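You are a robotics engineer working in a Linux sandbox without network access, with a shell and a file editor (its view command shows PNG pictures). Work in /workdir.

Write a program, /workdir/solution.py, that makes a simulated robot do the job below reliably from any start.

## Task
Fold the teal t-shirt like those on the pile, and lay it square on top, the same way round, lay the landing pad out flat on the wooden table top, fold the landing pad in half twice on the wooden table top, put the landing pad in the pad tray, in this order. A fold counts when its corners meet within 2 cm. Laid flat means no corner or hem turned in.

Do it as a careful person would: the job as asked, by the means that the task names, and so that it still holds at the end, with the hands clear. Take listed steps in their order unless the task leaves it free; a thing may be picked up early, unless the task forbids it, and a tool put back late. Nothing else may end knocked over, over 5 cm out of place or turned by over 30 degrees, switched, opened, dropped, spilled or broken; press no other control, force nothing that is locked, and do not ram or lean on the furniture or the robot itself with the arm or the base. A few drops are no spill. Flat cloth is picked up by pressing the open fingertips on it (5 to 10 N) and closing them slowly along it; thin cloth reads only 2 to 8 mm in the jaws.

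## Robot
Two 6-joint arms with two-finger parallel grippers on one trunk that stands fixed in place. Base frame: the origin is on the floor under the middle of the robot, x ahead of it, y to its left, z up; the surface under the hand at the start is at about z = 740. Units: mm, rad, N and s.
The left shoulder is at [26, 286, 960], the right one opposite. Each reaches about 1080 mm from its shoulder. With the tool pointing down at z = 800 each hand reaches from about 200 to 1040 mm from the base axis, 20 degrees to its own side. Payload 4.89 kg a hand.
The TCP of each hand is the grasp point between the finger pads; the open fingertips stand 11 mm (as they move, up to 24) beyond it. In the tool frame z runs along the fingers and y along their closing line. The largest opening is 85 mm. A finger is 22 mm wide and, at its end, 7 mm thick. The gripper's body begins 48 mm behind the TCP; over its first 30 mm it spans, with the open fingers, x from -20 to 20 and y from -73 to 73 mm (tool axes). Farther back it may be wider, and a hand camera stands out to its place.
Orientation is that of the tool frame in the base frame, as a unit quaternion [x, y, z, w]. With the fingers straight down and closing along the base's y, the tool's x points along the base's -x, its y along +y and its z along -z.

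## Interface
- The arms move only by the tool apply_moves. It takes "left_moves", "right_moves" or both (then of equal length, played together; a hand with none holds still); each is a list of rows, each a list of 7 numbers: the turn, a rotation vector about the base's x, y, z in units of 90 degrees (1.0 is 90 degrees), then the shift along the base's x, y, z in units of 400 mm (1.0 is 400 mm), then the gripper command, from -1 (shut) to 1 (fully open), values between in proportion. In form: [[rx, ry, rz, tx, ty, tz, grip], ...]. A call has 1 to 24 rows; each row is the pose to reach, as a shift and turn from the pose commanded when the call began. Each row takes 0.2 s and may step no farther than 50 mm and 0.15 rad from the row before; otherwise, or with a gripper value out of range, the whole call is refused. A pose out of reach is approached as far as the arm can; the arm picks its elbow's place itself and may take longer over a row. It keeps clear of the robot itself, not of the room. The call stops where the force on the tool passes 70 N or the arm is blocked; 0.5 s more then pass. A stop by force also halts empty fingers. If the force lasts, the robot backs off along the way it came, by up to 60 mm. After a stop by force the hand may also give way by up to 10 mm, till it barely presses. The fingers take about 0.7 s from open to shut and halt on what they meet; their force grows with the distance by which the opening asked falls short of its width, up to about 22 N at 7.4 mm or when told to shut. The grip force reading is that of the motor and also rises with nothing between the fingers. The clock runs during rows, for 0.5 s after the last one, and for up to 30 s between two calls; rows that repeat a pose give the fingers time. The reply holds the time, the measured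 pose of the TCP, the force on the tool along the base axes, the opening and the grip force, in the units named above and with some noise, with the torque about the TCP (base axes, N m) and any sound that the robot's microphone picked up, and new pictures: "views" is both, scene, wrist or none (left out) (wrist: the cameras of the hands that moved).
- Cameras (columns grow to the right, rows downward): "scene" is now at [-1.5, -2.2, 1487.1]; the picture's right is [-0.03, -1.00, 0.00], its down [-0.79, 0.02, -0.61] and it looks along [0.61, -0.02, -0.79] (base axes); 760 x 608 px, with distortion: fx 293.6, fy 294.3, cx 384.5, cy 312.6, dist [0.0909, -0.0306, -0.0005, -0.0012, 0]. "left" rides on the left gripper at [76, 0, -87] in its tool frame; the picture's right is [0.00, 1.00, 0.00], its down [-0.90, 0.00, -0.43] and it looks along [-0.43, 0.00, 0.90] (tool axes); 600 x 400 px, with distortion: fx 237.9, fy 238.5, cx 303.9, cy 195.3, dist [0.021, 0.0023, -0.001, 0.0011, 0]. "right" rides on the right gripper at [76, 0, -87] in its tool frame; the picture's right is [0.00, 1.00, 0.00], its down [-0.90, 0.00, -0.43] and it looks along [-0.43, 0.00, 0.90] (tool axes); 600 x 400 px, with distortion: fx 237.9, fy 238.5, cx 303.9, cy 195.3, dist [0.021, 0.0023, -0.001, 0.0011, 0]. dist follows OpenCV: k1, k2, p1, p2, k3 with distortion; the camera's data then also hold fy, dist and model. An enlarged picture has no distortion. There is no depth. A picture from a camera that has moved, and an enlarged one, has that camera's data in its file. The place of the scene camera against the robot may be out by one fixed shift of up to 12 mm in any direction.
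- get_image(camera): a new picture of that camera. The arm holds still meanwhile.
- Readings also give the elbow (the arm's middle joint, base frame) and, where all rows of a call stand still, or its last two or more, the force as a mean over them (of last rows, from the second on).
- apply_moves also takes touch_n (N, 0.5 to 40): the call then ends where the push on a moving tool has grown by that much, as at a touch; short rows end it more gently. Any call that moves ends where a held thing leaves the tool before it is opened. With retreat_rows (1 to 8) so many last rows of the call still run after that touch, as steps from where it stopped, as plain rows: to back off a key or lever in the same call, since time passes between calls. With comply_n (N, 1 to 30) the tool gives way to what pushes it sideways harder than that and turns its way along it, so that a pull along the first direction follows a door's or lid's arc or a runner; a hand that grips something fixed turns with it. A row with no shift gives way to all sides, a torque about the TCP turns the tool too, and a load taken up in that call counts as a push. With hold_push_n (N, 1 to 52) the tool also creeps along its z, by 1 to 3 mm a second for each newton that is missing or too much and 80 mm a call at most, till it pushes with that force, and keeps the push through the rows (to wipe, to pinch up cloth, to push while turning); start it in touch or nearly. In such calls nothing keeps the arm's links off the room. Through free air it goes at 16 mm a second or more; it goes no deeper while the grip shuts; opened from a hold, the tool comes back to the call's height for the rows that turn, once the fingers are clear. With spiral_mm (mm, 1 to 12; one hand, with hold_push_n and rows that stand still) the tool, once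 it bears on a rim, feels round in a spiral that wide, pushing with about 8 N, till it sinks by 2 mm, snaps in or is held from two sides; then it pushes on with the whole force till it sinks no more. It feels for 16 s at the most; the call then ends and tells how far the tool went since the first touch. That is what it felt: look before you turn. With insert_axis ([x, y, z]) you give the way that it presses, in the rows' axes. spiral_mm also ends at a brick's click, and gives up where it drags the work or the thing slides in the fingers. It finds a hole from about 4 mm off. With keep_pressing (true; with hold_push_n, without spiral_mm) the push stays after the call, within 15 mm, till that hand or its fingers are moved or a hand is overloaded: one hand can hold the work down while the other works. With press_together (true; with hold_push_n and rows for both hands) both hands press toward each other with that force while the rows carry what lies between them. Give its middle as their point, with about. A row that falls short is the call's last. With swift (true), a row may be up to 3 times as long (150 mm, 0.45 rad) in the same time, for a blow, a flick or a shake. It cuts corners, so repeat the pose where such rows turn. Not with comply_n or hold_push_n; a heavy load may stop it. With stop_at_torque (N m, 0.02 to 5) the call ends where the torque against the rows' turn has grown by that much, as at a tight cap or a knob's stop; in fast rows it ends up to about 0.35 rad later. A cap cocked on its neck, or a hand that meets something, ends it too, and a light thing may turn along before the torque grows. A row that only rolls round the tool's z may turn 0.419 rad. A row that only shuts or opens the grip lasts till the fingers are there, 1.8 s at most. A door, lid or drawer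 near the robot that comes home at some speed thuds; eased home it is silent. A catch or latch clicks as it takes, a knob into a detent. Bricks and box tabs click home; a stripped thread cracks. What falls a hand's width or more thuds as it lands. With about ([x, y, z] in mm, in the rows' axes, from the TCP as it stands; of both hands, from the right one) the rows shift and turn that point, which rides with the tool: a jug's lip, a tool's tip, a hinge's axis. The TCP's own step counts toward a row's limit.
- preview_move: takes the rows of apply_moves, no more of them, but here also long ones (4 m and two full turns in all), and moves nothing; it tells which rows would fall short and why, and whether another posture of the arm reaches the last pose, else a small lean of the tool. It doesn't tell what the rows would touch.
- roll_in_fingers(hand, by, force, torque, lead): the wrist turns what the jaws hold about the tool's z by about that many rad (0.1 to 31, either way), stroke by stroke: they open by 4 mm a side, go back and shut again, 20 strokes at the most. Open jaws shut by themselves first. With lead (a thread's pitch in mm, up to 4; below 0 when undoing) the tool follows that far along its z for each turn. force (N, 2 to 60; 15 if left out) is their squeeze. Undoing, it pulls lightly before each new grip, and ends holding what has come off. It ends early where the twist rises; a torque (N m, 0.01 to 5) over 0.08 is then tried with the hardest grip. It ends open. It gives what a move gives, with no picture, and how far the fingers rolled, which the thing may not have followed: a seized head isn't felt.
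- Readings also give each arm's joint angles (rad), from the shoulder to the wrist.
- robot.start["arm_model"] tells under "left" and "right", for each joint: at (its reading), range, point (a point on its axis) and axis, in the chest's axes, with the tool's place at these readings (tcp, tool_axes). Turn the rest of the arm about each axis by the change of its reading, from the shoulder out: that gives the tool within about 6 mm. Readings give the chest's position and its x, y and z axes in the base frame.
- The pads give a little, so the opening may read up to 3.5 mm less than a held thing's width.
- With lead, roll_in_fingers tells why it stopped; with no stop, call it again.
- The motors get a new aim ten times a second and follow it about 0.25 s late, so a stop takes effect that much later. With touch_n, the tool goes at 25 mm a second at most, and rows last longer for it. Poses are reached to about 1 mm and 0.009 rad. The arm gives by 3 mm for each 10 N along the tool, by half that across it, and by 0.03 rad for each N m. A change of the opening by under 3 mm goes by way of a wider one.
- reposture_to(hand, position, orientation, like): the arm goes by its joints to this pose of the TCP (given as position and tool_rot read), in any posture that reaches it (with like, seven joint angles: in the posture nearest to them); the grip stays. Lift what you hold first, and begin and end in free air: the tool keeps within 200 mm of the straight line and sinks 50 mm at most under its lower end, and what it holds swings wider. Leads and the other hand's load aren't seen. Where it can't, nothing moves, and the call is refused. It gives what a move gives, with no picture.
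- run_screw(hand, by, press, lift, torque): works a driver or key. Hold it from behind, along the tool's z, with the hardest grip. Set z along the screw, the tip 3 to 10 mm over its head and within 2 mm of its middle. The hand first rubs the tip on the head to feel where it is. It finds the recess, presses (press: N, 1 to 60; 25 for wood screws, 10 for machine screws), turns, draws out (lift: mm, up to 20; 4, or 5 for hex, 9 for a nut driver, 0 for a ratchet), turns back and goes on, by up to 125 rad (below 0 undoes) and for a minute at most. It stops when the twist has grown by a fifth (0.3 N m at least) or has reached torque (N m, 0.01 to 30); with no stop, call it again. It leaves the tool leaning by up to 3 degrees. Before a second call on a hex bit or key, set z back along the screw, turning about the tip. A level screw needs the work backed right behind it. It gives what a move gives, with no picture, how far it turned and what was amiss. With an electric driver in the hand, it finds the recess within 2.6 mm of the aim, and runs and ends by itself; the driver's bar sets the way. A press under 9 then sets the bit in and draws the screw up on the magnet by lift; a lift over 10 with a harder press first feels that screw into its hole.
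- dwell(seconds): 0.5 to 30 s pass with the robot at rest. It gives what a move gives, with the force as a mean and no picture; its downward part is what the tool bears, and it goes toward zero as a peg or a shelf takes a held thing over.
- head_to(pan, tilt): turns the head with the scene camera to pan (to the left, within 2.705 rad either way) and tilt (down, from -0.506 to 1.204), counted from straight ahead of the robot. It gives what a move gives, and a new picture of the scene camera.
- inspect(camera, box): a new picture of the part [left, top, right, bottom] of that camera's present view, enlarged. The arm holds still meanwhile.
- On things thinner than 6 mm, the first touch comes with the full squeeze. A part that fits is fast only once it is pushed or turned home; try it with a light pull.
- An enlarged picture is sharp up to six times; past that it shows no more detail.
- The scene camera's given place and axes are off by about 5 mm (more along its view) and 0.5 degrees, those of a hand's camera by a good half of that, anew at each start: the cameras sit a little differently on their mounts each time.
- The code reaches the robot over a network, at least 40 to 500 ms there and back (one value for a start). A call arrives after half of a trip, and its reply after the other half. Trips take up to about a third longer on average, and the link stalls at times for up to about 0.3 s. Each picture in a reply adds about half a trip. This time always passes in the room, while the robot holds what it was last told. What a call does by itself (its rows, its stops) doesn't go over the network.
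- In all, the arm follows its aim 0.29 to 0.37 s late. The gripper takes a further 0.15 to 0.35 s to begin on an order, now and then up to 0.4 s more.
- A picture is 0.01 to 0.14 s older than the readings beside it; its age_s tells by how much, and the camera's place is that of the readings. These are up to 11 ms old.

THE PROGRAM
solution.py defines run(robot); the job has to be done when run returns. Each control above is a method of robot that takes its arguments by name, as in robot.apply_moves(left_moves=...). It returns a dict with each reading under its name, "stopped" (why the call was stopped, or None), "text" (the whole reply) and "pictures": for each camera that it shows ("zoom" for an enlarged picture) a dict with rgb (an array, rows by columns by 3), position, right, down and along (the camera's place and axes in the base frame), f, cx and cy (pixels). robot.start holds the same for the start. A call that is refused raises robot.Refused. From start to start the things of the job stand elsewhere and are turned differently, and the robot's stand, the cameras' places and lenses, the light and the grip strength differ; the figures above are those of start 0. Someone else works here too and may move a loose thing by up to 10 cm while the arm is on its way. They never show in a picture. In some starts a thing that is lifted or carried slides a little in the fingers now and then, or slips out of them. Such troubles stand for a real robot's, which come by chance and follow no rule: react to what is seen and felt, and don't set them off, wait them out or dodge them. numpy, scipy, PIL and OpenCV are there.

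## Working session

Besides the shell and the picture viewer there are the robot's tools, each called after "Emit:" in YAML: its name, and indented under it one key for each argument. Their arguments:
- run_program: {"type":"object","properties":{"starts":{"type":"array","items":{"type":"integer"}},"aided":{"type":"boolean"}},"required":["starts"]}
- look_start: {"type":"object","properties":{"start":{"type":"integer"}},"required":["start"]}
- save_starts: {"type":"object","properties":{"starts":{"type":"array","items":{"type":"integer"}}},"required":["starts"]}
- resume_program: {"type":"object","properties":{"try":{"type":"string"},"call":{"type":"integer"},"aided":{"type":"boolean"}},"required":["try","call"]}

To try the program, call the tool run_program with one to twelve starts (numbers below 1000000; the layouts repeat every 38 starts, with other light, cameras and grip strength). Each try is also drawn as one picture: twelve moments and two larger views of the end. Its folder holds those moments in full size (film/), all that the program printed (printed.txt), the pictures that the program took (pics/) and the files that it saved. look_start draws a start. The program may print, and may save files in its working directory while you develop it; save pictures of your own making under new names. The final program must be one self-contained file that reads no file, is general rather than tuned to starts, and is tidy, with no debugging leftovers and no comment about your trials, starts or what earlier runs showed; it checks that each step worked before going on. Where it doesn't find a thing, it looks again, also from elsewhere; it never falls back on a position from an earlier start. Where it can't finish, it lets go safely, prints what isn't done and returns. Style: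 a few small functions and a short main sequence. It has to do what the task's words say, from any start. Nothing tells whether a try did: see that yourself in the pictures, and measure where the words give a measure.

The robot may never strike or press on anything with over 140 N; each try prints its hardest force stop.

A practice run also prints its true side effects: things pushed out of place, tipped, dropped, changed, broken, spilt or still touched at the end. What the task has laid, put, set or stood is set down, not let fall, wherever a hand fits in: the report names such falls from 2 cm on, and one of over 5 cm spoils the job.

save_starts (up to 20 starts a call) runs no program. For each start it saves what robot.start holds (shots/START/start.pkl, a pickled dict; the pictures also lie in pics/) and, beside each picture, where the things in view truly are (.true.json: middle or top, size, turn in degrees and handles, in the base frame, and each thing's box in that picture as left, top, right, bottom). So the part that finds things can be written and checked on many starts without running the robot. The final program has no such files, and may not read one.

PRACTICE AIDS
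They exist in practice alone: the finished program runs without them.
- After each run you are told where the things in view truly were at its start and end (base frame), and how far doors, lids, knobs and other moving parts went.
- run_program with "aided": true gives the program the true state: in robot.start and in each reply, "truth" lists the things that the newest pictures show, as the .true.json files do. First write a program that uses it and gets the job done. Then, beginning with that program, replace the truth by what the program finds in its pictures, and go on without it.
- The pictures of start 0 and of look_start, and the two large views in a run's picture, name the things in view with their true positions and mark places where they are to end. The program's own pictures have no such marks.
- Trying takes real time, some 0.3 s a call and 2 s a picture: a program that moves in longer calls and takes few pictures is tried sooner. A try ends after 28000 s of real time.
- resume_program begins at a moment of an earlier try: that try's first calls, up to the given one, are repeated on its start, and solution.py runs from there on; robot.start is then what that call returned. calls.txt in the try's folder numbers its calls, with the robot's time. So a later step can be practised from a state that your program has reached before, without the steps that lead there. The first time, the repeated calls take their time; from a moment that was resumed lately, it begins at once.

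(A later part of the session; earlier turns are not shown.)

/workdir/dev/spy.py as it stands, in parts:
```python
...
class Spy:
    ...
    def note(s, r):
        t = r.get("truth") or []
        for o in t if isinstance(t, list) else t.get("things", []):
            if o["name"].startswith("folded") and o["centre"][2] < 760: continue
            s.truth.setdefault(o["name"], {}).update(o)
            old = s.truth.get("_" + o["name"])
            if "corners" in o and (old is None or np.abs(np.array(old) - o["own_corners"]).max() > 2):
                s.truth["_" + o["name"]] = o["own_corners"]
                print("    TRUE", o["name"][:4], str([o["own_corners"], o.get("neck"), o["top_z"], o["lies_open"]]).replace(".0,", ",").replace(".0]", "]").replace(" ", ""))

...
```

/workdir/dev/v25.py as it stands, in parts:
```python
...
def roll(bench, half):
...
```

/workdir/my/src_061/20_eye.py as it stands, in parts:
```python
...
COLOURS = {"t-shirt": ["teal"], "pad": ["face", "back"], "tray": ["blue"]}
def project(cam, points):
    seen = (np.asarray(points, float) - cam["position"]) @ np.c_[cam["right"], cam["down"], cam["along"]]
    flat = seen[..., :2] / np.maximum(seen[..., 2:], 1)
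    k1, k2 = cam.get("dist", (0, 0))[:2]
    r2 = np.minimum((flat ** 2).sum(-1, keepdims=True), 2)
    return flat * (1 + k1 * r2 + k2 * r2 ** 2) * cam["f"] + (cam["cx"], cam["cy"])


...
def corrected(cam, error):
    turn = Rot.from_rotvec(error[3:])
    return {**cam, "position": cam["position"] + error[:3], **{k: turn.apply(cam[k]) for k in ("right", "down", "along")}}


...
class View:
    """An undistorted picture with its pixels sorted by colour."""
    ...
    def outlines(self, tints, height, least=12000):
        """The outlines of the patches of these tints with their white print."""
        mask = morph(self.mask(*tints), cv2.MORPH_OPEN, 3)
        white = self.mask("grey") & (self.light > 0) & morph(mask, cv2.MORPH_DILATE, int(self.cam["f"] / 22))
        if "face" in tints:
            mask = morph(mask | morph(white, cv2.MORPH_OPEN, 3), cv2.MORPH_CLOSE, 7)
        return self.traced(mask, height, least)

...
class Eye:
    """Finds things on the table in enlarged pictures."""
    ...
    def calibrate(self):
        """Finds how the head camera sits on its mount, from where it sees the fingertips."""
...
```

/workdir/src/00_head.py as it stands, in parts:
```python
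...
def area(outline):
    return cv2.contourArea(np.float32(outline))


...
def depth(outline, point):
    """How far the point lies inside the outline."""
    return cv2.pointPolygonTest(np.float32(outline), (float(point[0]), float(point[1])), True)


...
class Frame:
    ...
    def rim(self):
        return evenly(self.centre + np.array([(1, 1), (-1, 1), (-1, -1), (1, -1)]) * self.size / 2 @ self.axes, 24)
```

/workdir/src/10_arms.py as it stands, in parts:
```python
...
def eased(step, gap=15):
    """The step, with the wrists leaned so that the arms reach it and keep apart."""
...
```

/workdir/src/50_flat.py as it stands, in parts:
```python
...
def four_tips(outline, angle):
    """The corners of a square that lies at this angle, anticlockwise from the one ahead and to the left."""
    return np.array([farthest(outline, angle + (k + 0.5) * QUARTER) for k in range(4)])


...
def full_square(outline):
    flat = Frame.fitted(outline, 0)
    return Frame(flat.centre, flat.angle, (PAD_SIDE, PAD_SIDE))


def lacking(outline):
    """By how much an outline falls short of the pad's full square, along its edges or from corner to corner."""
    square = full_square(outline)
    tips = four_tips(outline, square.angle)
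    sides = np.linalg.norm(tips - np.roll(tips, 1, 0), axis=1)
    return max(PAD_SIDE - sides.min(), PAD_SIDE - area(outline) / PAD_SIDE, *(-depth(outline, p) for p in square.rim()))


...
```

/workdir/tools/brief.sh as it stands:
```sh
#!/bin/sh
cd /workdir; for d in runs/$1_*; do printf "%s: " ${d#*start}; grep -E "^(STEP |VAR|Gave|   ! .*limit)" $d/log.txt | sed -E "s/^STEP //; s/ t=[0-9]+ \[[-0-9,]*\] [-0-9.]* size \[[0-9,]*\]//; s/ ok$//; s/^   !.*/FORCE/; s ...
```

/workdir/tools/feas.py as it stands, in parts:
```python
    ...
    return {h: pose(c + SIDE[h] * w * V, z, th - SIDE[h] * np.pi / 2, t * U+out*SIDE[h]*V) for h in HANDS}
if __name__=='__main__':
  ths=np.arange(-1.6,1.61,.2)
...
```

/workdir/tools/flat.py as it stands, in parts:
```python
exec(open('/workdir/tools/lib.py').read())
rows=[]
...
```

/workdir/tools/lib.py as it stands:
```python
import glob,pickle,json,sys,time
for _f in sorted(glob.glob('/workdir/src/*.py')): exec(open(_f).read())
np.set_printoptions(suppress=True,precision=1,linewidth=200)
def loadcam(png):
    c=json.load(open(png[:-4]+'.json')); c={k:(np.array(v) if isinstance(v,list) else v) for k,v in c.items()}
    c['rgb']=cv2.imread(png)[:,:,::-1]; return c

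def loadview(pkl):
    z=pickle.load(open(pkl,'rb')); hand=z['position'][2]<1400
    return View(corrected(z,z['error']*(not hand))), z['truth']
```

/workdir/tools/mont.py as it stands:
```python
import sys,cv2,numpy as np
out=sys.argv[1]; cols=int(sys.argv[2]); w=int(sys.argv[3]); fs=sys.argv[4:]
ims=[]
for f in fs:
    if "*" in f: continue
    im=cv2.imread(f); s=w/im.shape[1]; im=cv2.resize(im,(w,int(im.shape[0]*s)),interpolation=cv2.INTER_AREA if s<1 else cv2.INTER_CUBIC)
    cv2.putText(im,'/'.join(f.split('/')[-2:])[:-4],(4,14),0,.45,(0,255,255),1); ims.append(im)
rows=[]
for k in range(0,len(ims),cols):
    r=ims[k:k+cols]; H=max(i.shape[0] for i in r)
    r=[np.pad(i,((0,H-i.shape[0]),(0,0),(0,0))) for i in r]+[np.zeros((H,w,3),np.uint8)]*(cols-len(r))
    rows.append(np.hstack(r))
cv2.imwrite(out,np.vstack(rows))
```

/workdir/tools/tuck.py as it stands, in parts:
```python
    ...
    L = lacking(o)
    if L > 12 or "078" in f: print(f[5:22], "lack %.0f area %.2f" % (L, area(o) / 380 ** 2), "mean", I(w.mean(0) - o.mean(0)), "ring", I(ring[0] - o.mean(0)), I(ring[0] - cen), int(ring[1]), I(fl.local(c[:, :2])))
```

Emit:
run_program:
  starts: [152,153,157,158,163,166,167,175,182,183,188,189]
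  aided: true

```text
start 152: the program ran to its end; ended at 3705 s after 2181 calls; force stops 2, the hardest at 86 N; side effects: none; picture: runs/080_start152/film.png
truly, at the start (base frame, mm): teal t-shirt middle [606.0, -300.0, 742.0], its own corners (two of the hem, then the upper outer ends) [[375.0, -133.0, 742.0], [375.0, -466.0, 742.0], [721.0, -552.0, 743.0], [721.0, -47.0, 743.0]], the middle of its top edge [809.0, -300.0, 742.0], 100% lying open; landing pad middle [520.0, 118.0, 741.0], its own corners [[302.0, 285.0, 731.0], [355.0, -93.0, 741.0], [729.0, -44.0, 744.0], [675.0, 334.0, 741.0]], 100% lying open; wooden table top top [705.0, -300.0, 740.0], turned -90.0 degrees; pad tray top [910.0, 336.0, 744.0], turned -171.0 degrees; pad tray middle [910.0, 336.0, 757.0], turned -171.0 degrees
truly, at the end (base frame, mm): teal t-shirt middle [552.0, -690.0, 795.0], its own corners (two of the hem, then the upper outer ends) [[645.0, -686.0, 785.0], [602.0, -769.0, 802.0], [606.0, -712.0, 787.0], [618.0, -744.0, 803.0]], the middle of its top edge [659.0, -713.0, 782.0], 27% lying open; landing pad middle [569.0, -108.0, 742.0], its own corners [[788.0, -267.0, 746.0], [723.0, 91.0, 750.0], [366.0, 48.0, 741.0], [441.0, -294.0, 751.0]], 97% lying open; wooden table top top [705.0, -300.0, 740.0], turned -90.0 degrees; pad tray top [912.0, 336.0, 744.0], turned -171.0 degrees; folded teal t-shirt middle [545.0, -705.0, 771.0], turned -89.0 degrees; folded teal t-shirt middle [555.0, -700.0, 750.0], turned -91.0 degrees

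start 153: the program ran to its end; ended at 384 s after 207 calls; force stops 0; side effects: none; picture: runs/080_start153/film.png
truly, at the start (base frame, mm): teal t-shirt middle [456.0, -250.0, 742.0], its own corners (two of the hem, then the upper outer ends) [[225.0, -83.0, 742.0], [225.0, -416.0, 742.0], [571.0, -502.0, 743.0], [571.0, 3.0, 743.0]], the middle of its top edge [659.0, -250.0, 742.0], 100% lying open; landing pad middle [353.0, 119.0, 755.0], its own corners [[246.0, 233.0, 754.0], [243.0, 23.0, 741.0], [459.0, 27.0, 741.0], [457.0, 218.0, 741.0]], 35% lying open; wooden table top top [555.0, -250.0, 740.0], turned -90.0 degrees; pad tray top [665.0, 365.0, 744.0], turned -89.0 degrees; pad tray middle [665.0, 365.0, 757.0], turned -89.0 degrees
truly, at the end (base frame, mm): teal t-shirt middle [390.0, -654.0, 795.0], its own corners (two of the hem, then the upper outer ends) [[478.0, -623.0, 789.0], [472.0, -686.0, 789.0], [453.0, -634.0, 787.0], [435.0, -713.0, 812.0]], the middle of its top edge [500.0, -657.0, 783.0], 27% lying open; landing pad middle [670.0, 371.0, 749.0], its own corners [[557.0, 449.0, 748.0], [574.0, 452.0, 745.0], [577.0, 442.0, 750.0], [576.0, 445.0, 748.0]], 26% lying open; wooden table top top [555.0, -250.0, 740.0], turned -90.0 degrees; pad tray top [665.0, 366.0, 744.0], turned -89.0 degrees; folded teal t-shirt middle [395.0, -655.0, 771.0], turned -89.0 degrees; folded teal t-shirt middle [405.0, -650.0, 750.0], turned -91.0 degrees; pad tray middle [665.0, 366.0, 757.0], turned -89.0 degrees

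start 157: the program ran to its end; ended at 382 s after 209 calls; force stops 0; side effects: none; picture: runs/080_start157/film.png
truly, at the start (base frame, mm): teal t-shirt middle [556.0, -250.0, 742.0], its own corners (two of the hem, then the upper outer ends) [[325.0, -83.0, 742.0], [325.0, -416.0, 742.0], [671.0, -502.0, 743.0], [671.0, 3.0, 743.0]], the middle of its top edge [759.0, -250.0, 742.0], 100% lying open; landing pad middle [453.0, 119.0, 755.0], its own corners [[346.0, 233.0, 754.0], [343.0, 23.0, 741.0], [559.0, 27.0, 741.0], [557.0, 219.0, 741.0]], 35% lying open; wooden table top top [655.0, -250.0, 740.0], turned -90.0 degrees; pad tray top [736.0, 277.0, 744.0], turned 85.0 degrees; pad tray middle [736.0, 277.0, 757.0], turned 85.0 degrees; folded teal t-shirt middle [495.0, -654.0, 771.0], turned -89.0 degrees; folded teal t-shirt middle [505.0, -650.0, 750.0], turned -91.0 degrees
truly, at the end (base frame, mm): teal t-shirt middle [497.0, -643.0, 795.0], its own corners (two of the hem, then the upper outer ends) [[592.0, -615.0, 786.0], [581.0, -673.0, 789.0], [550.0, -611.0, 791.0], [569.0, -682.0, 806.0]], the middle of its top edge [605.0, -649.0, 783.0], 27% lying open; landing pad middle [730.0, 284.0, 748.0], its own corners [[631.0, 192.0, 746.0], [638.0, 204.0, 745.0], [635.0, 211.0, 750.0], [633.0, 209.0, 748.0]], 27% lying open; wooden table top top [655.0, -250.0, 740.0], turned -90.0 degrees; pad tray top [736.0, 277.0, 744.0], turned 85.0 degrees; folded teal t-shirt middle [495.0, -656.0, 771.0], turned -89.0 degrees; folded teal t-shirt middle [505.0, -651.0, 750.0], turned -91.0 degrees

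start 158: the program ran to its end; ended at 334 s after 165 calls; force stops 0; side effects: none; picture: runs/080_start158/film.png
truly, at the start (base frame, mm): teal t-shirt middle [556.0, -100.0, 742.0], its own corners (two of the hem, then the upper outer ends) [[325.0, 67.0, 742.0], [325.0, -267.0, 742.0], [671.0, -352.0, 743.0], [671.0, 152.0, 743.0]], the middle of its top edge [759.0, -100.0, 742.0], 100% lying open; landing pad middle [477.0, 309.0, 741.0], its own corners [[291.0, 514.0, 741.0], [277.0, 132.0, 741.0], [653.0, 111.0, 745.0], [668.0, 492.0, 747.0]], 100% lying open; wooden table top top [655.0, -100.0, 740.0], turned -90.0 degrees; pad tray top [810.0, 490.0, 744.0], turned 25.0 degrees; pad tray middle [810.0, 490.0, 757.0], turned 25.0 degrees
truly, at the end (base frame, mm): teal t-shirt middle [486.0, -502.0, 796.0], its own corners (two of the hem, then the upper outer ends) [[580.0, -436.0, 788.0], [577.0, -537.0, 789.0], [540.0, -518.0, 792.0], [542.0, -555.0, 809.0]], the middle of its top edge [594.0, -509.0, 783.0], 28% lying open; landing pad middle [814.0, 490.0, 748.0], its own corners [[682.0, 514.0, 747.0], [693.0, 515.0, 745.0], [695.0, 512.0, 750.0], [691.0, 511.0, 748.0]], 28% lying open; wooden table top top [655.0, -100.0, 740.0], turned -90.0 degrees; pad tray top [811.0, 490.0, 744.0], turned 25.0 degrees; folded teal t-shirt middle [495.0, -505.0, 771.0], turned -89.0 degrees; folded teal t-shirt middle [505.0, -501.0, 750.0], turned -91.0 degrees; pad tray middle [811.0, 490.0, 757.0], turned 25.0 degrees

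start 163: the program ran to its end; ended at 325 s after 174 calls; force stops 0; side effects: none; picture: runs/080_start163/film.png
truly, at the start (base frame, mm): teal t-shirt middle [606.0, -250.0, 742.0], its own corners (two of the hem, then the upper outer ends) [[375.0, -83.0, 742.0], [375.0, -416.0, 742.0], [721.0, -502.0, 743.0], [721.0, 2.0, 743.0]], the middle of its top edge [809.0, -250.0, 742.0], 100% lying open; landing pad middle [503.0, 119.0, 755.0], its own corners [[396.0, 233.0, 754.0], [393.0, 23.0, 741.0], [609.0, 27.0, 741.0], [607.0, 218.0, 741.0]], 35% lying open; wooden table top top [705.0, -250.0, 740.0], turned -90.0 degrees; pad tray top [853.0, 333.0, 744.0], turned -20.0 degrees; pad tray middle [853.0, 333.0, 757.0], turned -20.0 degrees
truly, at the end (base frame, mm): teal t-shirt middle [545.0, -642.0, 794.0], its own corners (two of the hem, then the upper outer ends) [[633.0, -603.0, 786.0], [638.0, -680.0, 789.0], [604.0, -616.0, 787.0], [596.0, -703.0, 811.0]], the middle of its top edge [653.0, -643.0, 783.0], 27% lying open; landing pad middle [860.0, 343.0, 749.0], its own corners [[746.0, 279.0, 747.0], [754.0, 282.0, 745.0], [755.0, 282.0, 750.0], [752.0, 284.0, 748.0]], 27% lying open; wooden table top top [705.0, -250.0, 740.0], turned -90.0 degrees; pad tray top [853.0, 333.0, 744.0], turned -20.0 degrees; folded teal t-shirt middle [545.0, -656.0, 771.0], turned -89.0 degrees; folded teal t-shirt middle [555.0, -651.0, 750.0], turned -91.0 degrees

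start 166: the program ran to its end; ended at 466 s after 249 calls; force stops 0; side effects: none; picture: runs/080_start166/film.png
truly, at the start (base frame, mm): teal t-shirt middle [556.0, -100.0, 742.0], its own corners (two of the hem, then the upper outer ends) [[325.0, 67.0, 742.0], [325.0, -266.0, 742.0], [671.0, -352.0, 743.0], [671.0, 152.0, 743.0]], the middle of its top edge [759.0, -100.0, 742.0], 100% lying open; landing pad middle [453.0, 269.0, 755.0], its own corners [[346.0, 383.0, 754.0], [343.0, 173.0, 741.0], [559.0, 177.0, 741.0], [557.0, 368.0, 741.0]], 35% lying open; wooden table top top [655.0, -100.0, 740.0], turned -90.0 degrees; pad tray top [738.0, 490.0, 744.0], turned -5.0 degrees; pad tray middle [738.0, 490.0, 757.0], turned -5.0 degrees; folded teal t-shirt middle [495.0, -505.0, 771.0], turned -89.0 degrees; folded teal t-shirt middle [505.0, -501.0, 750.0], turned -91.0 degrees
truly, at the end (base frame, mm): teal t-shirt middle [490.0, -499.0, 795.0], its own corners (two of the hem, then the upper outer ends) [[589.0, -448.0, 786.0], [581.0, -537.0, 790.0], [537.0, -478.0, 787.0], [532.0, -568.0, 800.0]], the middle of its top edge [601.0, -509.0, 787.0], 27% lying open; landing pad middle [745.0, 497.0, 749.0], its own corners [[646.0, 590.0, 747.0], [658.0, 589.0, 745.0], [660.0, 582.0, 749.0], [665.0, 587.0, 748.0]], 27% lying open; wooden table top top [655.0, -100.0, 740.0], turned -90.0 degrees; pad tray top [739.0, 490.0, 744.0], turned -5.0 degrees; folded teal t-shirt middle [495.0, -505.0, 771.0], turned -89.0 degrees; folded teal t-shirt middle [505.0, -501.0, 750.0], turned -91.0 degrees; pad tray middle [739.0, 490.0, 757.0], turned -5.0 degrees

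start 167: the program ran to its end; ended at 453 s after 206 calls; force stops 0; side effects: none; picture: runs/080_start167/film.png
truly, at the start (base frame, mm): teal t-shirt middle [506.0, -200.0, 742.0], its own corners (two of the hem, then the upper outer ends) [[275.0, -33.0, 742.0], [275.0, -366.0, 742.0], [621.0, -452.0, 743.0], [621.0, 52.0, 743.0]], the middle of its top edge [709.0, -200.0, 742.0], 100% lying open; landing pad middle [403.0, 169.0, 755.0], its own corners [[296.0, 283.0, 754.0], [293.0, 73.0, 741.0], [509.0, 77.0, 741.0], [507.0, 268.0, 741.0]], 35% lying open; wooden table top top [605.0, -200.0, 740.0], turned -90.0 degrees; pad tray top [763.0, 272.0, 744.0], turned -51.0 degrees; pad tray middle [763.0, 272.0, 757.0], turned -51.0 degrees
truly, at the end (base frame, mm): teal t-shirt middle [437.0, -600.0, 795.0], its own corners (two of the hem, then the upper outer ends) [[537.0, -542.0, 789.0], [520.0, -637.0, 791.0], [491.0, -591.0, 786.0], [490.0, -660.0, 808.0]], the middle of its top edge [549.0, -609.0, 783.0], 28% lying open; landing pad middle [774.0, 266.0, 749.0], its own corners [[643.0, 251.0, 747.0], [651.0, 263.0, 745.0], [653.0, 256.0, 750.0], [652.0, 258.0, 749.0]], 27% lying open; wooden table top top [605.0, -200.0, 740.0], turned -90.0 degrees; pad tray top [763.0, 272.0, 744.0], turned -51.0 degrees; folded teal t-shirt middle [445.0, -605.0, 771.0], turned -89.0 degrees; folded teal t-shirt middle [455.0, -601.0, 750.0], turned -91.0 degrees

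start 175: the program ran to its end; ended at 377 s after 210 calls; force stops 0; side effects: none; picture: runs/080_start175/film.png
truly, at the start (base frame, mm): teal t-shirt middle [506.0, -250.0, 742.0], its own corners (two of the hem, then the upper outer ends) [[275.0, -83.0, 742.0], [275.0, -416.0, 742.0], [621.0, -502.0, 743.0], [621.0, 2.0, 743.0]], the middle of its top edge [709.0, -250.0, 742.0], 100% lying open; landing pad middle [403.0, 119.0, 755.0], its own corners [[296.0, 233.0, 754.0], [293.0, 23.0, 741.0], [509.0, 27.0, 741.0], [507.0, 218.0, 741.0]], 35% lying open; wooden table top top [605.0, -250.0, 740.0], turned -90.0 degrees; pad tray top [708.0, 386.0, 744.0], turned 8.0 degrees; pad tray middle [708.0, 386.0, 757.0], turned 8.0 degrees
truly, at the end (base frame, mm): teal t-shirt middle [435.0, -645.0, 794.0], its own corners (two of the hem, then the upper outer ends) [[525.0, -588.0, 784.0], [517.0, -669.0, 787.0], [509.0, -618.0, 788.0], [492.0, -698.0, 813.0]], the middle of its top edge [545.0, -634.0, 783.0], 27% lying open; landing pad middle [708.0, 379.0, 749.0], its own corners [[581.0, 428.0, 747.0], [596.0, 432.0, 745.0], [600.0, 422.0, 750.0], [595.0, 427.0, 748.0]], 27% lying open; wooden table top top [605.0, -250.0, 740.0], turned -90.0 degrees; pad tray top [708.0, 386.0, 744.0], turned 8.0 degrees; folded teal t-shirt middle [445.0, -656.0, 771.0], turned -88.0 degrees; folded teal t-shirt middle [455.0, -651.0, 750.0], turned -91.0 degrees; pad tray middle [708.0, 386.0, 757.0], turned 8.0 degrees

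start 182: the program ran to its end; ended at 301 s after 160 calls; force stops 0; side effects: none; picture: runs/080_start182/film.png
truly, at the start (base frame, mm): teal t-shirt middle [556.0, -300.0, 742.0], its own corners (two of the hem, then the upper outer ends) [[325.0, -133.0, 742.0], [325.0, -466.0, 742.0], [671.0, -552.0, 743.0], [671.0, -48.0, 743.0]], the middle of its top edge [759.0, -300.0, 742.0], 100% lying open; landing pad middle [453.0, 129.0, 740.0], its own corners [[252.0, 270.0, 687.0], [313.0, -99.0, 741.0], [680.0, -9.0, 741.0], [583.0, 361.0, 741.0]], 100% lying open; wooden table top top [655.0, -300.0, 740.0], turned -90.0 degrees; pad tray top [841.0, 175.0, 744.0], turned 31.0 degrees; folded teal t-shirt middle [495.0, -705.0, 771.0], turned -89.0 degrees; folded teal t-shirt middle [505.0, -701.0, 750.0], turned -91.0 degrees; pad tray middle [841.0, 175.0, 757.0], turned 31.0 degrees
truly, at the end (base frame, mm): teal t-shirt middle [489.0, -700.0, 795.0], its own corners (two of the hem, then the upper outer ends) [[566.0, -671.0, 788.0], [582.0, -749.0, 789.0], [550.0, -706.0, 788.0], [530.0, -763.0, 797.0]], the middle of its top edge [597.0, -696.0, 783.0], 25% lying open; landing pad middle [862.0, 166.0, 751.0], its own corners [[726.0, 163.0, 746.0], [747.0, 158.0, 745.0], [744.0, 175.0, 748.0], [757.0, 192.0, 747.0]], 26% lying open; wooden table top top [655.0, -300.0, 740.0], turned -90.0 degrees; pad tray top [841.0, 175.0, 744.0], turned 31.0 degrees; folded teal t-shirt middle [495.0, -705.0, 771.0], turned -89.0 degrees; folded teal t-shirt middle [505.0, -701.0, 750.0], turned -91.0 degrees

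start 183: the program ran to its end; ended at 498 s after 279 calls; force stops 0; side effects: pad tray was pushed out of place; picture: runs/080_start183/film.png
truly, at the start (base frame, mm): teal t-shirt middle [556.0, -200.0, 742.0], its own corners (two of the hem, then the upper outer ends) [[325.0, -33.0, 742.0], [325.0, -366.0, 742.0], [671.0, -452.0, 743.0], [671.0, 52.0, 743.0]], the middle of its top edge [759.0, -200.0, 742.0], 100% lying open; landing pad middle [427.0, 232.0, 737.0], its own corners [[300.0, 479.0, 741.0], [268.0, 117.0, 649.0], [541.0, -6.0, 741.0], [658.0, 357.0, 748.0]], 97% lying open; wooden table top top [655.0, -200.0, 740.0], turned -90.0 degrees; pad tray top [832.0, 359.0, 744.0], turned 137.0 degrees; pad tray middle [832.0, 359.0, 757.0], turned 137.0 degrees
truly, at the end (base frame, mm): teal t-shirt middle [491.0, -593.0, 794.0], its own corners (two of the hem, then the upper outer ends) [[579.0, -539.0, 783.0], [573.0, -630.0, 786.0], [544.0, -600.0, 785.0], [570.0, -624.0, 796.0]], the middle of its top edge [600.0, -604.0, 783.0], 28% lying open; landing pad middle [789.0, 254.0, 749.0], its own corners [[671.0, 185.0, 748.0], [678.0, 196.0, 745.0], [680.0, 197.0, 749.0], [678.0, 202.0, 748.0]], 27% lying open; wooden table top top [655.0, -200.0, 740.0], turned -90.0 degrees; pad tray top [790.0, 249.0, 744.0], turned 159.0 degrees; folded teal t-shirt middle [495.0, -605.0, 771.0], turned -89.0 degrees; folded teal t-shirt middle [505.0, -601.0, 750.0], turned -91.0 degrees

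start 188: the program ran to its end; ended at 314 s after 165 calls; force stops 0; side effects: none; picture: runs/080_start188/film.png
truly, at the start (base frame, mm): teal t-shirt middle [656.0, -250.0, 742.0], its own corners (two of the hem, then the upper outer ends) [[425.0, -83.0, 742.0], [425.0, -416.0, 742.0], [771.0, -502.0, 743.0], [771.0, 2.0, 743.0]], the middle of its top edge [859.0, -250.0, 742.0], 100% lying open; landing pad middle [539.0, 165.0, 740.0], its own corners [[361.0, 358.0, 709.0], [357.0, -22.0, 722.0], [726.0, -20.0, 750.0], [721.0, 357.0, 741.0]], 100% lying open; wooden table top top [755.0, -250.0, 740.0], turned -90.0 degrees; pad tray top [877.0, 304.0, 744.0], turned 83.0 degrees; pad tray middle [877.0, 304.0, 757.0], turned 83.0 degrees; folded teal t-shirt middle [595.0, -655.0, 771.0], turned -89.0 degrees
truly, at the end (base frame, mm): teal t-shirt middle [592.0, -641.0, 793.0], its own corners (two of the hem, then the upper outer ends) [[679.0, -586.0, 785.0], [678.0, -678.0, 790.0], [653.0, -622.0, 787.0], [671.0, -667.0, 795.0]], the middle of its top edge [701.0, -645.0, 783.0], 29% lying open; landing pad middle [881.0, 315.0, 749.0], its own corners [[783.0, 228.0, 747.0], [788.0, 231.0, 745.0], [791.0, 231.0, 750.0], [790.0, 232.0, 748.0]], 26% lying open; wooden table top top [755.0, -250.0, 740.0], turned -90.0 degrees; pad tray top [877.0, 304.0, 744.0], turned 83.0 degrees; folded teal t-shirt middle [595.0, -657.0, 771.0], turned -88.0 degrees; folded teal t-shirt middle [605.0, -651.0, 750.0], turned -91.0 degrees

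start 189: the program ran to its end; ended at 143 s after 96 calls; force stops 0; side effects: none; picture: runs/080_start189/film.png
truly, at the start (base frame, mm): teal t-shirt middle [656.0, -300.0, 742.0], its own corners (two of the hem, then the upper outer ends) [[425.0, -133.0, 742.0], [425.0, -466.0, 742.0], [771.0, -552.0, 743.0], [771.0, -48.0, 743.0]], the middle of its top edge [859.0, -300.0, 742.0], 100% lying open; landing pad middle [568.0, 107.0, 741.0], its own corners [[369.0, 299.0, 741.0], [380.0, -83.0, 741.0], [758.0, -78.0, 749.0], [747.0, 303.0, 741.0]], 100% lying open; wooden table top top [755.0, -300.0, 740.0], turned -90.0 degrees; pad tray top [934.0, 226.0, 744.0], turned -175.0 degrees; folded teal t-shirt middle [595.0, -705.0, 771.0], turned -89.0 degrees; folded teal t-shirt middle [605.0, -701.0, 750.0], turned -91.0 degrees
truly, at the end (base frame, mm): teal t-shirt middle [591.0, -636.0, 779.0], its own corners (two of the hem, then the upper outer ends) [[605.0, -467.0, 749.0], [655.0, -526.0, 752.0], [650.0, -704.0, 782.0], [670.0, -579.0, 755.0]], the middle of its top edge [698.0, -673.0, 783.0], 36% lying open; landing pad middle [568.0, 107.0, 741.0], its own corners [[369.0, 299.0, 741.0], [380.0, -83.0, 741.0], [758.0, -79.0, 741.0], [747.0, 303.0, 741.0]], 100% lying open; wooden table top top [755.0, -300.0, 740.0], turned -90.0 degrees; pad tray top [934.0, 226.0, 744.0], turned -175.0 degrees; folded teal t-shirt middle [595.0, -705.0, 771.0], turned -89.0 degrees; folded teal t-shirt middle [605.0, -701.0, 750.0], turned -91.0 degrees
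```

```bash
cd /workdir; tools/brief.sh 080 | sed -E 's/survey[^;]*;fold_sides[^;]*;fold_across[^;]*;//'
```

```text
152: stack corners (91,17 56,-69 55,-12 69,-43) neck [108,-8] z82 pile [-7,-10];H 1.00;H 1.00;free_hem 1.00;H 0.95;free_hem 1.00;H 1.00;free_hem 1.00;H 0.96;free_hem 1.00;flat 1.00 !pad does not l;H 1.00;H 1.00;free_hem 1.00;H 1.00;free_hem 1.00;H 1.00;free_hem 1.00;H 1.00;free_hem 1.00;flat 1.00 !pad does not l;H 1.00;H 1.00;free_hem 1.00;H 1.00;free_hem 1.00;H 1.00;free_hem 1.00;H 0.96;free_hem 1.00;flat 1.00 !pad does not l;SHAKE 0.25;FORCE;D 0.43;H 0.41 !pad's corners ;H 0.40 !pinch missed t;H 0.73;H 0.93;free_hem 0.96;H 1.00;free_hem 1.00;H 1.00;free_hem 1.00;H 1.00;free_hem 1.00;flat 1.00 !pad does not l;H 1.00;H 0.99;free_hem 1.00;H 1.00;free_hem 1.00;H 1.00;free_hem 1.00;H 1.00;free_hem 1.00;flat 1.00 !pad does not l;H 1.00;H 1.00;free_hem 1.00;H 1.00;free_hem 1.00;H 0.99;free_hem 1.00;H 1.00;free_hem 1.00;flat 1.00 !pad does not l;SHAKE 0.33;D 0.32;H 0.34 !pad's corners ;H 0.35 !pad's corners ;H 0.34 !pad's corners ;H 0.36 !pad's corners ;D 0.34;H 0.36 !pad's corners ;H 0.36 !pad's corners ;H 0.31 !cloth slipped ;H 0.36;FORCE;D 0.47;H 0.54;free_hem 0.69;H 0.87;free_hem 0.87;H 0.94;free_hem 0.93;H 0.99;free_hem 0.99;flat 0.99 !pad does not l;H 1.00;H 1.00;free_hem 0.99;H 1.00;free_hem 0.97;H 0.98;free_hem 0.95;H 0.98;free_hem 0.98;flat 0.98 !pad does not l;H 0.97;H 0.94;free_hem 0.97;H 0.96;free_hem 0.94;H 0.96;free_hem 0.95;H 0.95;free_hem 0.97;flat 0.97 !pad does not l;Gave up, as the pad does not lie flat. Not done: lay out and fold the landing pad; put it in the tray.;
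153: stack corners (85,41 84,-22 61,29 49,-51) neck [109,9] z81 pile [5,4];D 0.83;H 1.00;H 1.00;flat 1.00;f1 [-20,-7] [11,10] 21 z25;f2 (-20,-6 2,1 -9,4) 23 z25;TRAY (-17,3 2,7 3,10) 21 z28;apart 25;Gave up, as the pad's corners have come apart. Not done: bring the pad's corners together in the tray.;
157: stack corners (93,26 82,-32 51,30 70,-41) neck [106,-8] z86 pile [-4,-15];D 0.73;H 1.00;H 1.00;flat 1.00;f1 [-11,-14] [8,10] 18 z25;f2 (-13,-11 4,-11 -4,-9) 17 z26;TRAY (-13,-6 5,-5 7,-4) 20 z29;apart 21;Gave up, as the pad's corners have come apart. Not done: bring the pad's corners together in the tray.;
158: stack corners (96,61 89,-40 52,-19 53,-56) neck [107,-13] z79 pile [8,-5];H 1.00 !pad's corners ;H 1.00;flat 1.00;f1 [-9,-11] [6,4] 14 z27;f2 (-9,-11 -2,-2 -11,0) 14 z29;TRAY (-10,-4 -4,3 1,4) 13 z29;apart 17;
163: stack corners (83,42 88,-35 54,29 46,-58) neck [103,1] z85 pile [-5,-11];D 0.85;H 0.98;flat 1.00;f1 [-10,-14] [8,8] 17 z27;f2 (-11,-11 -2,-6 -10,-4) 16 z25;TRAY (-6,-6 1,-3 0,1) 10 z30;apart 12;
166: stack corners (93,53 88,-36 42,21 39,-69) neck [107,-8] z81 pile [1,-7];D 0.80;H 1.00;H 1.00;free_hem 1.00;H 1.00;flat 1.00;f1 [-14,-7] [7,6] 15 z26;f2 (-13,-6 8,-2 -2,1) 21 z26;TRAY (-12,0 7,1 3,7) 19 z30;apart 19;
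167: stack corners (99,53 82,-43 53,3 53,-66) neck [111,-14] z77 pile [7,-11];D 0.80;H 0.96;H 1.00;flat 1.00;f1 [-17,-4] [8,4] 18 z25;f2 (-16,-3 -5,2 -17,3) 18 z22;TRAY (-14,4 -2,5 -3,7) 15 z31;apart 13;
175: stack corners (92,51 76,-29 73,22 49,-56) neck [107,3] z86 pile [6,-9];D 0.78;H 1.00;H 1.00;flat 1.00;f1 [-14,-9] [7,6] 17 z27;f2 (-14,-9 -3,-2 -14,1) 17 z25;TRAY (-15,2 -2,5 3,10) 20 z28;apart 23;Gave up, as the pad's corners have come apart. Not done: bring the pad's corners together in the tray.;
182: stack corners (79,25 94,-53 63,-10 42,-66) neck [110,0] z84 pile [8,-8];H 0.99;flat 1.00;f1 [-10,-19] [10,16] 22 z32;f2 (-11,-18 33,-16 22,-14) 44 z29;TRAY (-15,-15 26,-24 6,-16) 42 z39;apart 24;Gave up, as the pad's corners have come apart. Not done: bring the pad's corners together in the tray.;
183: stack corners (90,51 83,-39 55,-9 81,-33) neck [111,-14] z82 pile [6,-14];H 1.00 !pad's corners ;H 1.00 !an arm was hel;H 0.99 !an arm was hel;H 0.92 !cloth slipped ;H 0.98 !pad's corners ;H 0.95;H 1.00;free_hem 1.00;H 1.00;flat 1.00;f1 [-11,-13] [11,2] 17 z24;f2 (-13,-11 4,-10 -8,-8) 17 z25;TRAY (-13,-3 6,-2 2,2) 18 z30;apart 16;
188: stack corners (89,50 80,-41 60,17 74,-30) neck [106,-10] z79 pile [-1,-14];H 0.97 !pad's corners ;H 1.00;flat 1.00;f1 [-12,-8] [9,6] 15 z29;f2 (-13,-7 -3,-2 -13,1) 15 z24;TRAY (-4,-5 1,2 0,3) 9 z30;apart 11;
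189: stack corners (-42,174 21,130 62,-44 50,82) neck [101,-1] z77 pile [9,-59] !shirt is not s;stack corners (-42,174 21,130 62,-44 50,82) neck [101,-1] z77 pile [9,-59] !t-shirt is now;stack corners (-42,174 21,130 62,-44 50,82) neck [101,-1] z77 pile [9,-59] !t-shirt is now;Gave up, as the t-shirt is nowhere to be seen. Not done: lay it on the pile; lay out and fold the landing pad; put it in the tray.;
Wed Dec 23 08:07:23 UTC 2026
```

```bash
cd /workdir; python3 - <<'EOF'
exec(open('/workdir/tools/lib.py').read())
I = lambda v: str(np.round(v).astype(int).tolist()).replace(" ", "")
for f in sorted(glob.glob('runs/080_*/0[5-7]_hang_out.pkl')):
    d = pickle.load(open(f,'rb')); v, t = loadview(f)
    o = v.outlines(COLOURS['pad'], 2)[0]; s = full_square(o); tips = four_tips(o, s.angle)
    c = np.array(t['landing pad']['own_corners'])[:, :2]
    e = [tp - c[np.argmin(np.linalg.norm(c - tp, axis=1))] for tp in tips]
    print(f[5:21], "lack %.0f" % lacking(o), I(np.linalg.norm(tips - np.roll(tips,1,0),axis=1)), "%.0f" % (380 - area(o)/380), "%.0f" % max(-depth(o,p) for p in s.rim()), I(e), I(d['error'][:3]), I(d['error'][3:]*1000))
EOF
python3 tools/mont.py my/m.png 4 400 runs/080_start152/0[1-8]*.png
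```

```text
080_start152/05_ lack 29 [367,354,370,373] 22 29 [[-27,-9],[-15,-11],[-6,0],[-10,0]] [0,21,-13] [-41,-8,6]
080_start152/06_ lack 24 [365,363,367,371] 24 24 [[-23,-9],[-13,-10],[-5,-1],[-8,1]] [0,21,-13] [-41,-8,6]
080_start153/06_ lack 18 [372,365,371,369] 18 18 [[-2,-2],[2,1],[-2,3],[-2,2]] [-4,3,2] [2,-4,5]
080_start153/07_ lack 14 [366,377,376,371] 11 14 [[-1,-2],[-1,-3],[-1,1],[-2,1]] [-4,3,2] [2,-4,5]
080_start157/06_ lack 17 [373,363,370,371] 16 17 [[-3,-2],[-1,-1],[-1,2],[-5,1]] [-3,-1,-1] [-9,-9,-3]
080_start157/07_ lack 12 [374,369,370,374] 12 12 [[-4,-1],[-2,-2],[-1,2],[-2,2]] [-3,-1,-1] [-9,-9,-3]
080_start158/05_ lack 69 [381,384,311,375] 8 44 [[-73,135],[-89,14],[-36,80],[-32,127]] [-13,5,8] [-10,-4,0]
080_start158/06_ lack 8 [377,377,375,373] 7 8 [[-3,0],[-2,-2],[-1,3],[-1,2]] [-13,5,8] [-10,-4,0]
080_start163/06_ lack 20 [369,369,373,365] 19 20 [[-3,-2],[-1,-1],[-2,3],[-2,3]] [-2,-5,0] [2,-4,4]
080_start166/06_ lack 16 [372,365,373,372] 16 15 [[-1,-3],[3,0],[1,3],[-4,3]] [2,-5,9] [-9,-5,-1]
080_start166/07_ lack 14 [375,369,369,371] 14 12 [[-4,-1],[2,-2],[0,3],[-4,1]] [2,-5,9] [-9,-5,-1]
080_start167/06_ lack 33 [356,370,363,352] 33 19 [[-2,-2],[1,0],[-2,4],[-1,-23]] [-9,-1,3] [0,-5,4]
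080_start167/07_ lack 13 [378,373,367,375] 12 10 [[-4,0],[0,0],[-1,3],[-2,1]] [-9,-1,3] [0,-5,4]
080_start175/06_ lack 17 [372,372,367,373] 17 11 [[-3,-1],[-1,-2],[0,2],[-3,1]] [-4,0,1] [-5,-9,-7]
080_start175/07_ lack 11 [370,375,373,375] 11 11 [[-3,-2],[-1,-1],[-1,2],[-2,2]] [-4,0,1] [-5,-9,-7]
080_start182/05_ lack 29 [367,351,379,376] 19 23 [[-1,-3],[-2,-1],[-1,2],[-2,1]] [-3,5,2] [6,-5,8]
080_start183/05_ lack 60 [380,376,342,320] 23 43 [[-24,96],[-31,91],[-19,124],[-60,100]] [-2,4,-2] [-7,-3,3]
080_start183/06_ lack 18 [368,371,375,362] 18 12 [[-1,6],[0,-4],[-12,0],[-2,2]] [-2,4,-2] [-7,-3,3]
080_start183/07_ lack 18 [368,371,375,362] 18 12 [[16,19],[0,-4],[-12,0],[-2,2]] [-2,4,-2] [-7,-3,3]
080_start188/05_ lack 20 [372,375,360,378] 7 8 [[-17,122],[-77,68],[-47,86],[-46,122]] [-3,-2,2] [-6,-6,0]
080_start188/06_ lack 10 [373,376,377,371] 9 10 [[-3,-3],[-2,-3],[1,2],[-4,2]] [-3,-2,2] [-6,-6,0]
```

View /workdir/my/m.png

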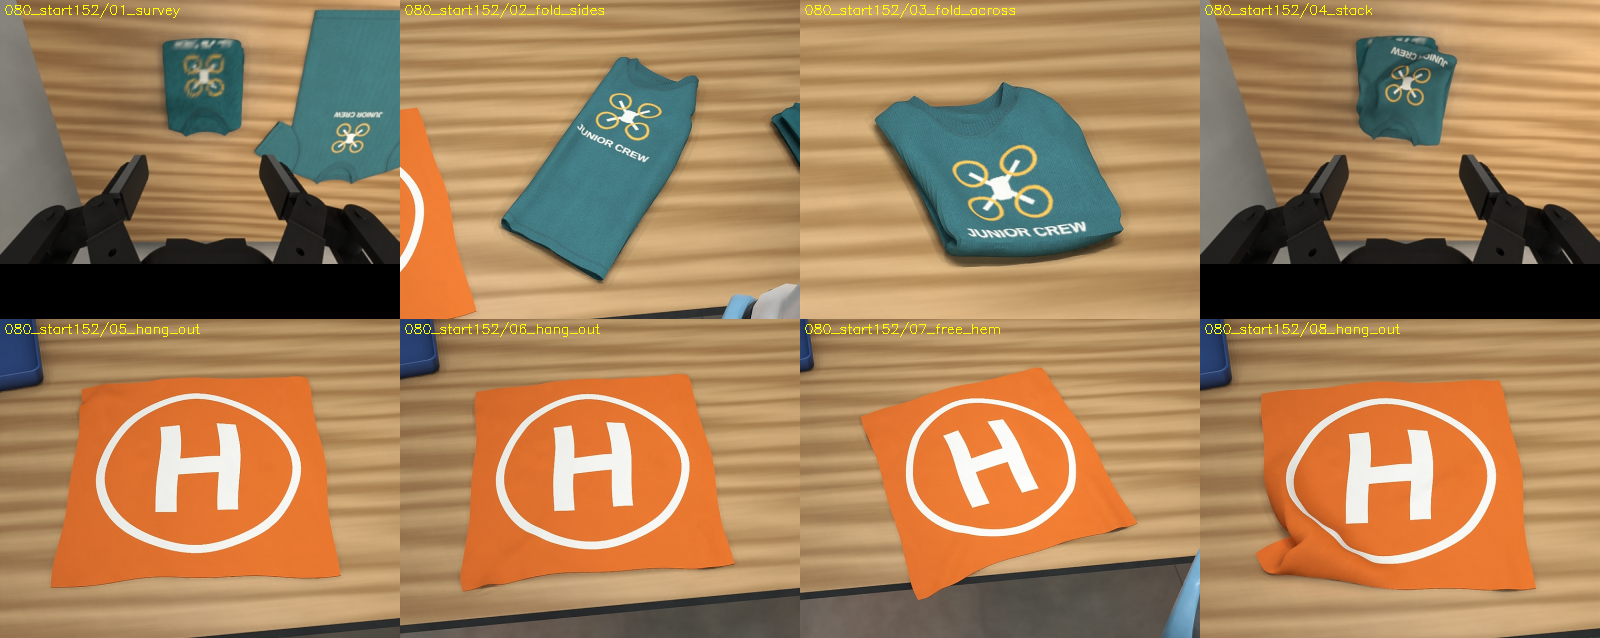

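```bash
cd /workdir && ls runs/080_start152/pics | head -20; ls runs/080_start152/pics | wc -l; cat tools/calchk.py; head -12 runs/080_start152/log.txt | cut -c1-160; ls runs/080_start153/pics | head -20
```

```text
000_left.json
000_left.png
000_right.json
000_right.png
000_scene.json
000_scene.png
001_scene.json
001_scene.png
003_zoom.json
003_zoom.png
004_zoom.json
004_zoom.png
007_zoom.json
007_zoom.png
008_zoom.json
008_zoom.png
010_zoom.json
010_zoom.png
011_zoom.json
011_zoom.png
1816
import sys,pickle,glob,numpy as np
exec(open('src/10_arms.py').read()); exec(open('src/20_eye.py').read())
np.set_printoptions(suppress=True,precision=1,linewidth=200)
for d in sorted(glob.glob('runs/012_start*')):
    sights,err=pickle.load(open(d+'/cal.pkl','rb'))
    res=np.array([(project(corrected(c,err),p)-seen)*1000/c['f'] for c,p,seen in sights])
    out=[]
    for e in (err*0,err):
        r=[]
        for f,name,kinds,idx in (('01_shirt','teal t-shirt',('teal',),(0,1)),('02_pad','landing pad',('face','back'),(3,)),('03_flat','landing pad',('face','back'),(0,1))):
            c=pickle.load(open(d+'/'+f+'.pkl','rb')); v=View(corrected(c,e)); o=v.outlines(v.mask(*kinds),2)[0]
            C=np.array(c['truth'][name]['own_corners'])[:,:2]; m=o.mean(0)
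            for i in idx:
                dd=C[i]-m; near=o[np.linalg.norm(o-C[i],axis=1)<40]
                r.append(near[np.argmax(near@dd)]-C[i] if len(near) else [np.nan]*2)
        out.append(np.array(r))
    print(d[-4:],len(sights),'res %.1f'%np.sqrt((res**2).mean()),'raw',np.nanmean(out[0],0),'cal',out[1].ravel())
    TRUE teal [[[375,-133,742],[375,-466,742],[721,-552,743],[721,-47,743]],[809,-300,742],748,1]
    TRUE land [[[302,285,731],[355,-93,741],[729,-44,744],[675,334,741]],None,748,1]
BEGIN survey #0
       #2 t=3 w=3 l [730,201,852] F[0,0,0] o0.0 g22 r [729,-406,852] F[0,0,0] o0.0 g22
       #5 t=6 w=8 l [480,134,852] F[-1,0,0] o0.0 g23 r [528,-335,852] F[0,0,0] o0.0 g22
       #8 t=9 w=12 l [490,-82,851] F[1,0,0] o0.0 g23 r [749,-243,852] F[1,0,0] o0.0 g22
       #11 t=15 w=20 l [561,581,1065] F[0,1,0] o0.0 g22 r [560,-680,1064] F[0,0,1] o0.0 g22
       #19 t=18 w=31 l [561,580,1065] F[0,0,0] o0.0 g23 r [547,-649,1054] F[0,-1,0] o85.2 g0
       #21 t=20 w=33 l [561,580,1065] F[0,0,-1] o0.0 g22 r [566,-706,1054] F[-1,0,-1] o85.2 g0
STEP survey t=20 [544,-706] 0.03 size [204,174]  pile [1,2] ok
BEGIN fold_sides #22
       #23 t=22 w=36 l [559,580,1063] F[0,0,0] o0.0 g23 r [560,-681,1064] F[0,0,0] o0.0 g22
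000_left.json
000_left.png
000_right.json
000_right.png
000_scene.json
000_scene.png
001_scene.json
001_scene.png
003_zoom.json
003_zoom.png
004_zoom.json
004_zoom.png
007_zoom.json
007_zoom.png
008_zoom.json
008_zoom.png
010_zoom.json
010_zoom.png
011_zoom.json
011_zoom.png
```

```bash
cd /workdir && cat > tools/cal.py <<'EOF'
exec(open('/workdir/tools/lib.py').read())
import os, types
I = lambda v: str(np.round(v).astype(int).tolist()).replace(" ", "")
SP = (((720, 200), (720, -400)), ((470, 130), (520, -330)), ((480, -80), (740, -240)))
def replay(d, draw=False):
    pics = iter(sorted(glob.glob(d + '/pics/0[01]*_zoom.png'))[:6]); st = {}; out = []
    arms = types.SimpleNamespace(go=lambda s: st.update(eased(s)), at=lambda h: st[h])
    eye = Eye(None, arms); eye.turn = lambda p: None; eye.look = lambda *a: View(loadcam(next(pics)))
    ft = eye.fingertip
    def f(p):
        s = ft(p); out.append(s); return s
    eye.fingertip = f; eye.calibrate()
    return eye.error, [s for s in out if s]
if __name__ == "__main__":
    for d in sorted(sum((glob.glob(p) for p in sys.argv[1:]), [])):
        e, S = replay(d)
        res = np.array([(project(corrected(c, e), p) - s) * 1000 / c['f'] for c, p, s in S])
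        print(d[5:], I(e[:3]), I(e[3:] * 1000), I(np.linalg.norm(res, axis=1)))
        if len(sys.argv) == 2 and '*' not in sys.argv[1]:
            for i, (c, p, s) in enumerate(S):
                im = c['rgb'][:, :, ::-1].copy()
                cv2.circle(im, tuple(np.int32(s)), 6, (0, 0, 255), 2); cv2.circle(im, tuple(np.int32(project(c, p))), 6, (0, 255, 0), 2)
                cv2.imwrite('my/c%d.png' % i, im)
EOF
time python3 tools/cal.py runs/080_start152; python3 tools/mont.py my/m.png 6 270 my/c[0-5].png; time python3 tools/cal.py 'runs/080_*' 'runs/065_*' 'runs/054_*' 'runs/055_*'
```

```text
080_start152 [-3,0,-6] [-8,-16,6] [38,0,1,1,20,1]
054_start722 [-4,-14,6] [3,6,2] [22,0,1,2,1,1]
054_start723 [-1,0,0] [2,3,6] [2,2,3,4,1,2]
054_start724 [4,5,4] [-5,6,5] [0,1,1,31,1,1]
054_start725 [-3,2,-1] [-1,-5,2] [1,1,3,3,2,1]
054_start726 [-4,1,-3] [-11,1,4] [1,0,2,1,3,1]
054_start727 [1,1,-4] [2,-5,-1] [2,1,1,3,1,1]
054_start728 [-4,18,12] [-13,-5,-12] [1,0,7,1,23,1]
054_start729 [-2,-3,2] [-3,-5,1] [0,0,0,0,10,0]
054_start730 [-12,-1,4] [6,-6,0] [1,3,0,1,1,1]
054_start731 [6,0,-2] [-2,0,-2] [48,1,4,4,11,3]
054_start732 [-6,4,7] [-5,-9,-7] [0,1,0,13,20,1]
054_start733 [3,-6,-8] [2,-2,-5] [43,1,1,3,5,2]
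055_start722 [-4,-15,7] [3,6,3] [22,0,1,2,2,1]
055_start723 [0,2,-1] [1,3,4] [2,2,1,5,1,2]
055_start724 [4,6,3] [-6,5,5] [0,0,1,31,2,1]
055_start725 [-2,1,-2] [0,-5,3] [2,1,3,2,1,2]
055_start726 [-4,4,-4] [-13,-1,3] [0,0,2,0,2,1]
055_start727 [2,0,-3] [2,-4,0] [1,1,0,2,2,1]
055_start728 [-13,4,2] [-5,-19,-1] [1,1,1,1,24,1]
055_start729 [-1,-3,3] [-3,-3,1] [0,0,0,1,11,0]
055_start730 [-10,0,5] [3,-2,1] [36,3,1,1,1,0]
055_start732 [-9,2,6] [-3,-13,-6] [0,1,0,13,1,1]
055_start734 [4,1,0] [-7,-6,13] [1,1,21,12,5,1]
055_start737 [0,-10,8] [1,5,12] [1,0,1,2,2,5]
065_start1026 [-7,3,1] [0,2,12] [23,1,1,1,2,1]
065_start1027 [-5,-5,4] [1,-2,1] [1,1,1,1,2,1]
065_start1031 [3,3,-4] [4,-2,9] [1,1,1,2,2,1]
065_start1035 [-3,6,-9] [-8,-11,5] [51,0,0,3,3,2]
065_start1038 [-14,-1,-3] [-4,-14,2] [1,0,1,2,1,2]
065_start1041 [5,4,-11] [0,-4,0] [1,3,2,1,1,0]
065_start1046 [10,10,-14] [-3,-8,7] [19,1,1,2,2,3]
065_start1048 [-8,2,-1] [-1,1,1] [20,0,0,4,1,1]
065_start1054 [2,-4,-3] [-5,0,-1] [2,0,5,1,0,1]
065_start1056 [-7,1,0] [12,5,3] [1,1,0,1,1,1]
065_start1059 [-3,2,7] [-5,-3,3] [1,0,2,15,3,1]
065_start1063 [-8,4,-8] [-8,-14,-3] [23,1,3,1,2,1]
080_start152 [-3,0,-6] [-8,-16,6] [38,0,1,1,20,1]
080_start153 [-5,0,3] [4,-4,8] [1,2,5,1,2,1]
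080_start157 [1,-4,4] [-6,-2,-3] [1,3,4,4,5,1]
080_start158 [-7,10,9] [-12,2,-4] [0,2,3,3,1,0]
080_start163 [2,-4,0] [-1,1,5] [37,0,0,4,1,2]
080_start166 [3,-3,0] [-10,-11,2] [0,4,9,4,23,5]
080_start167 [-3,-3,11] [0,6,6] [1,0,1,1,2,3]
080_start175 [0,-5,6] [-3,-2,-3] [0,1,1,1,2,1]
080_start182 [-1,4,2] [3,-4,12] [1,4,1,2,5,0]
080_start183 [-1,5,1] [-11,3,5] [52,0,1,2,1,1]
080_start188 [-5,-1,0] [-7,-10,-2] [1,1,1,11,3,4]
080_start189 [2,1,-8] [-9,-1,2] [36,0,1,0,1,1]
real	0m1.766s
user	0m1.703s
sys	0m0.216s

real	0m52.558s
user	0m48.200s
sys	0m3.004s
```

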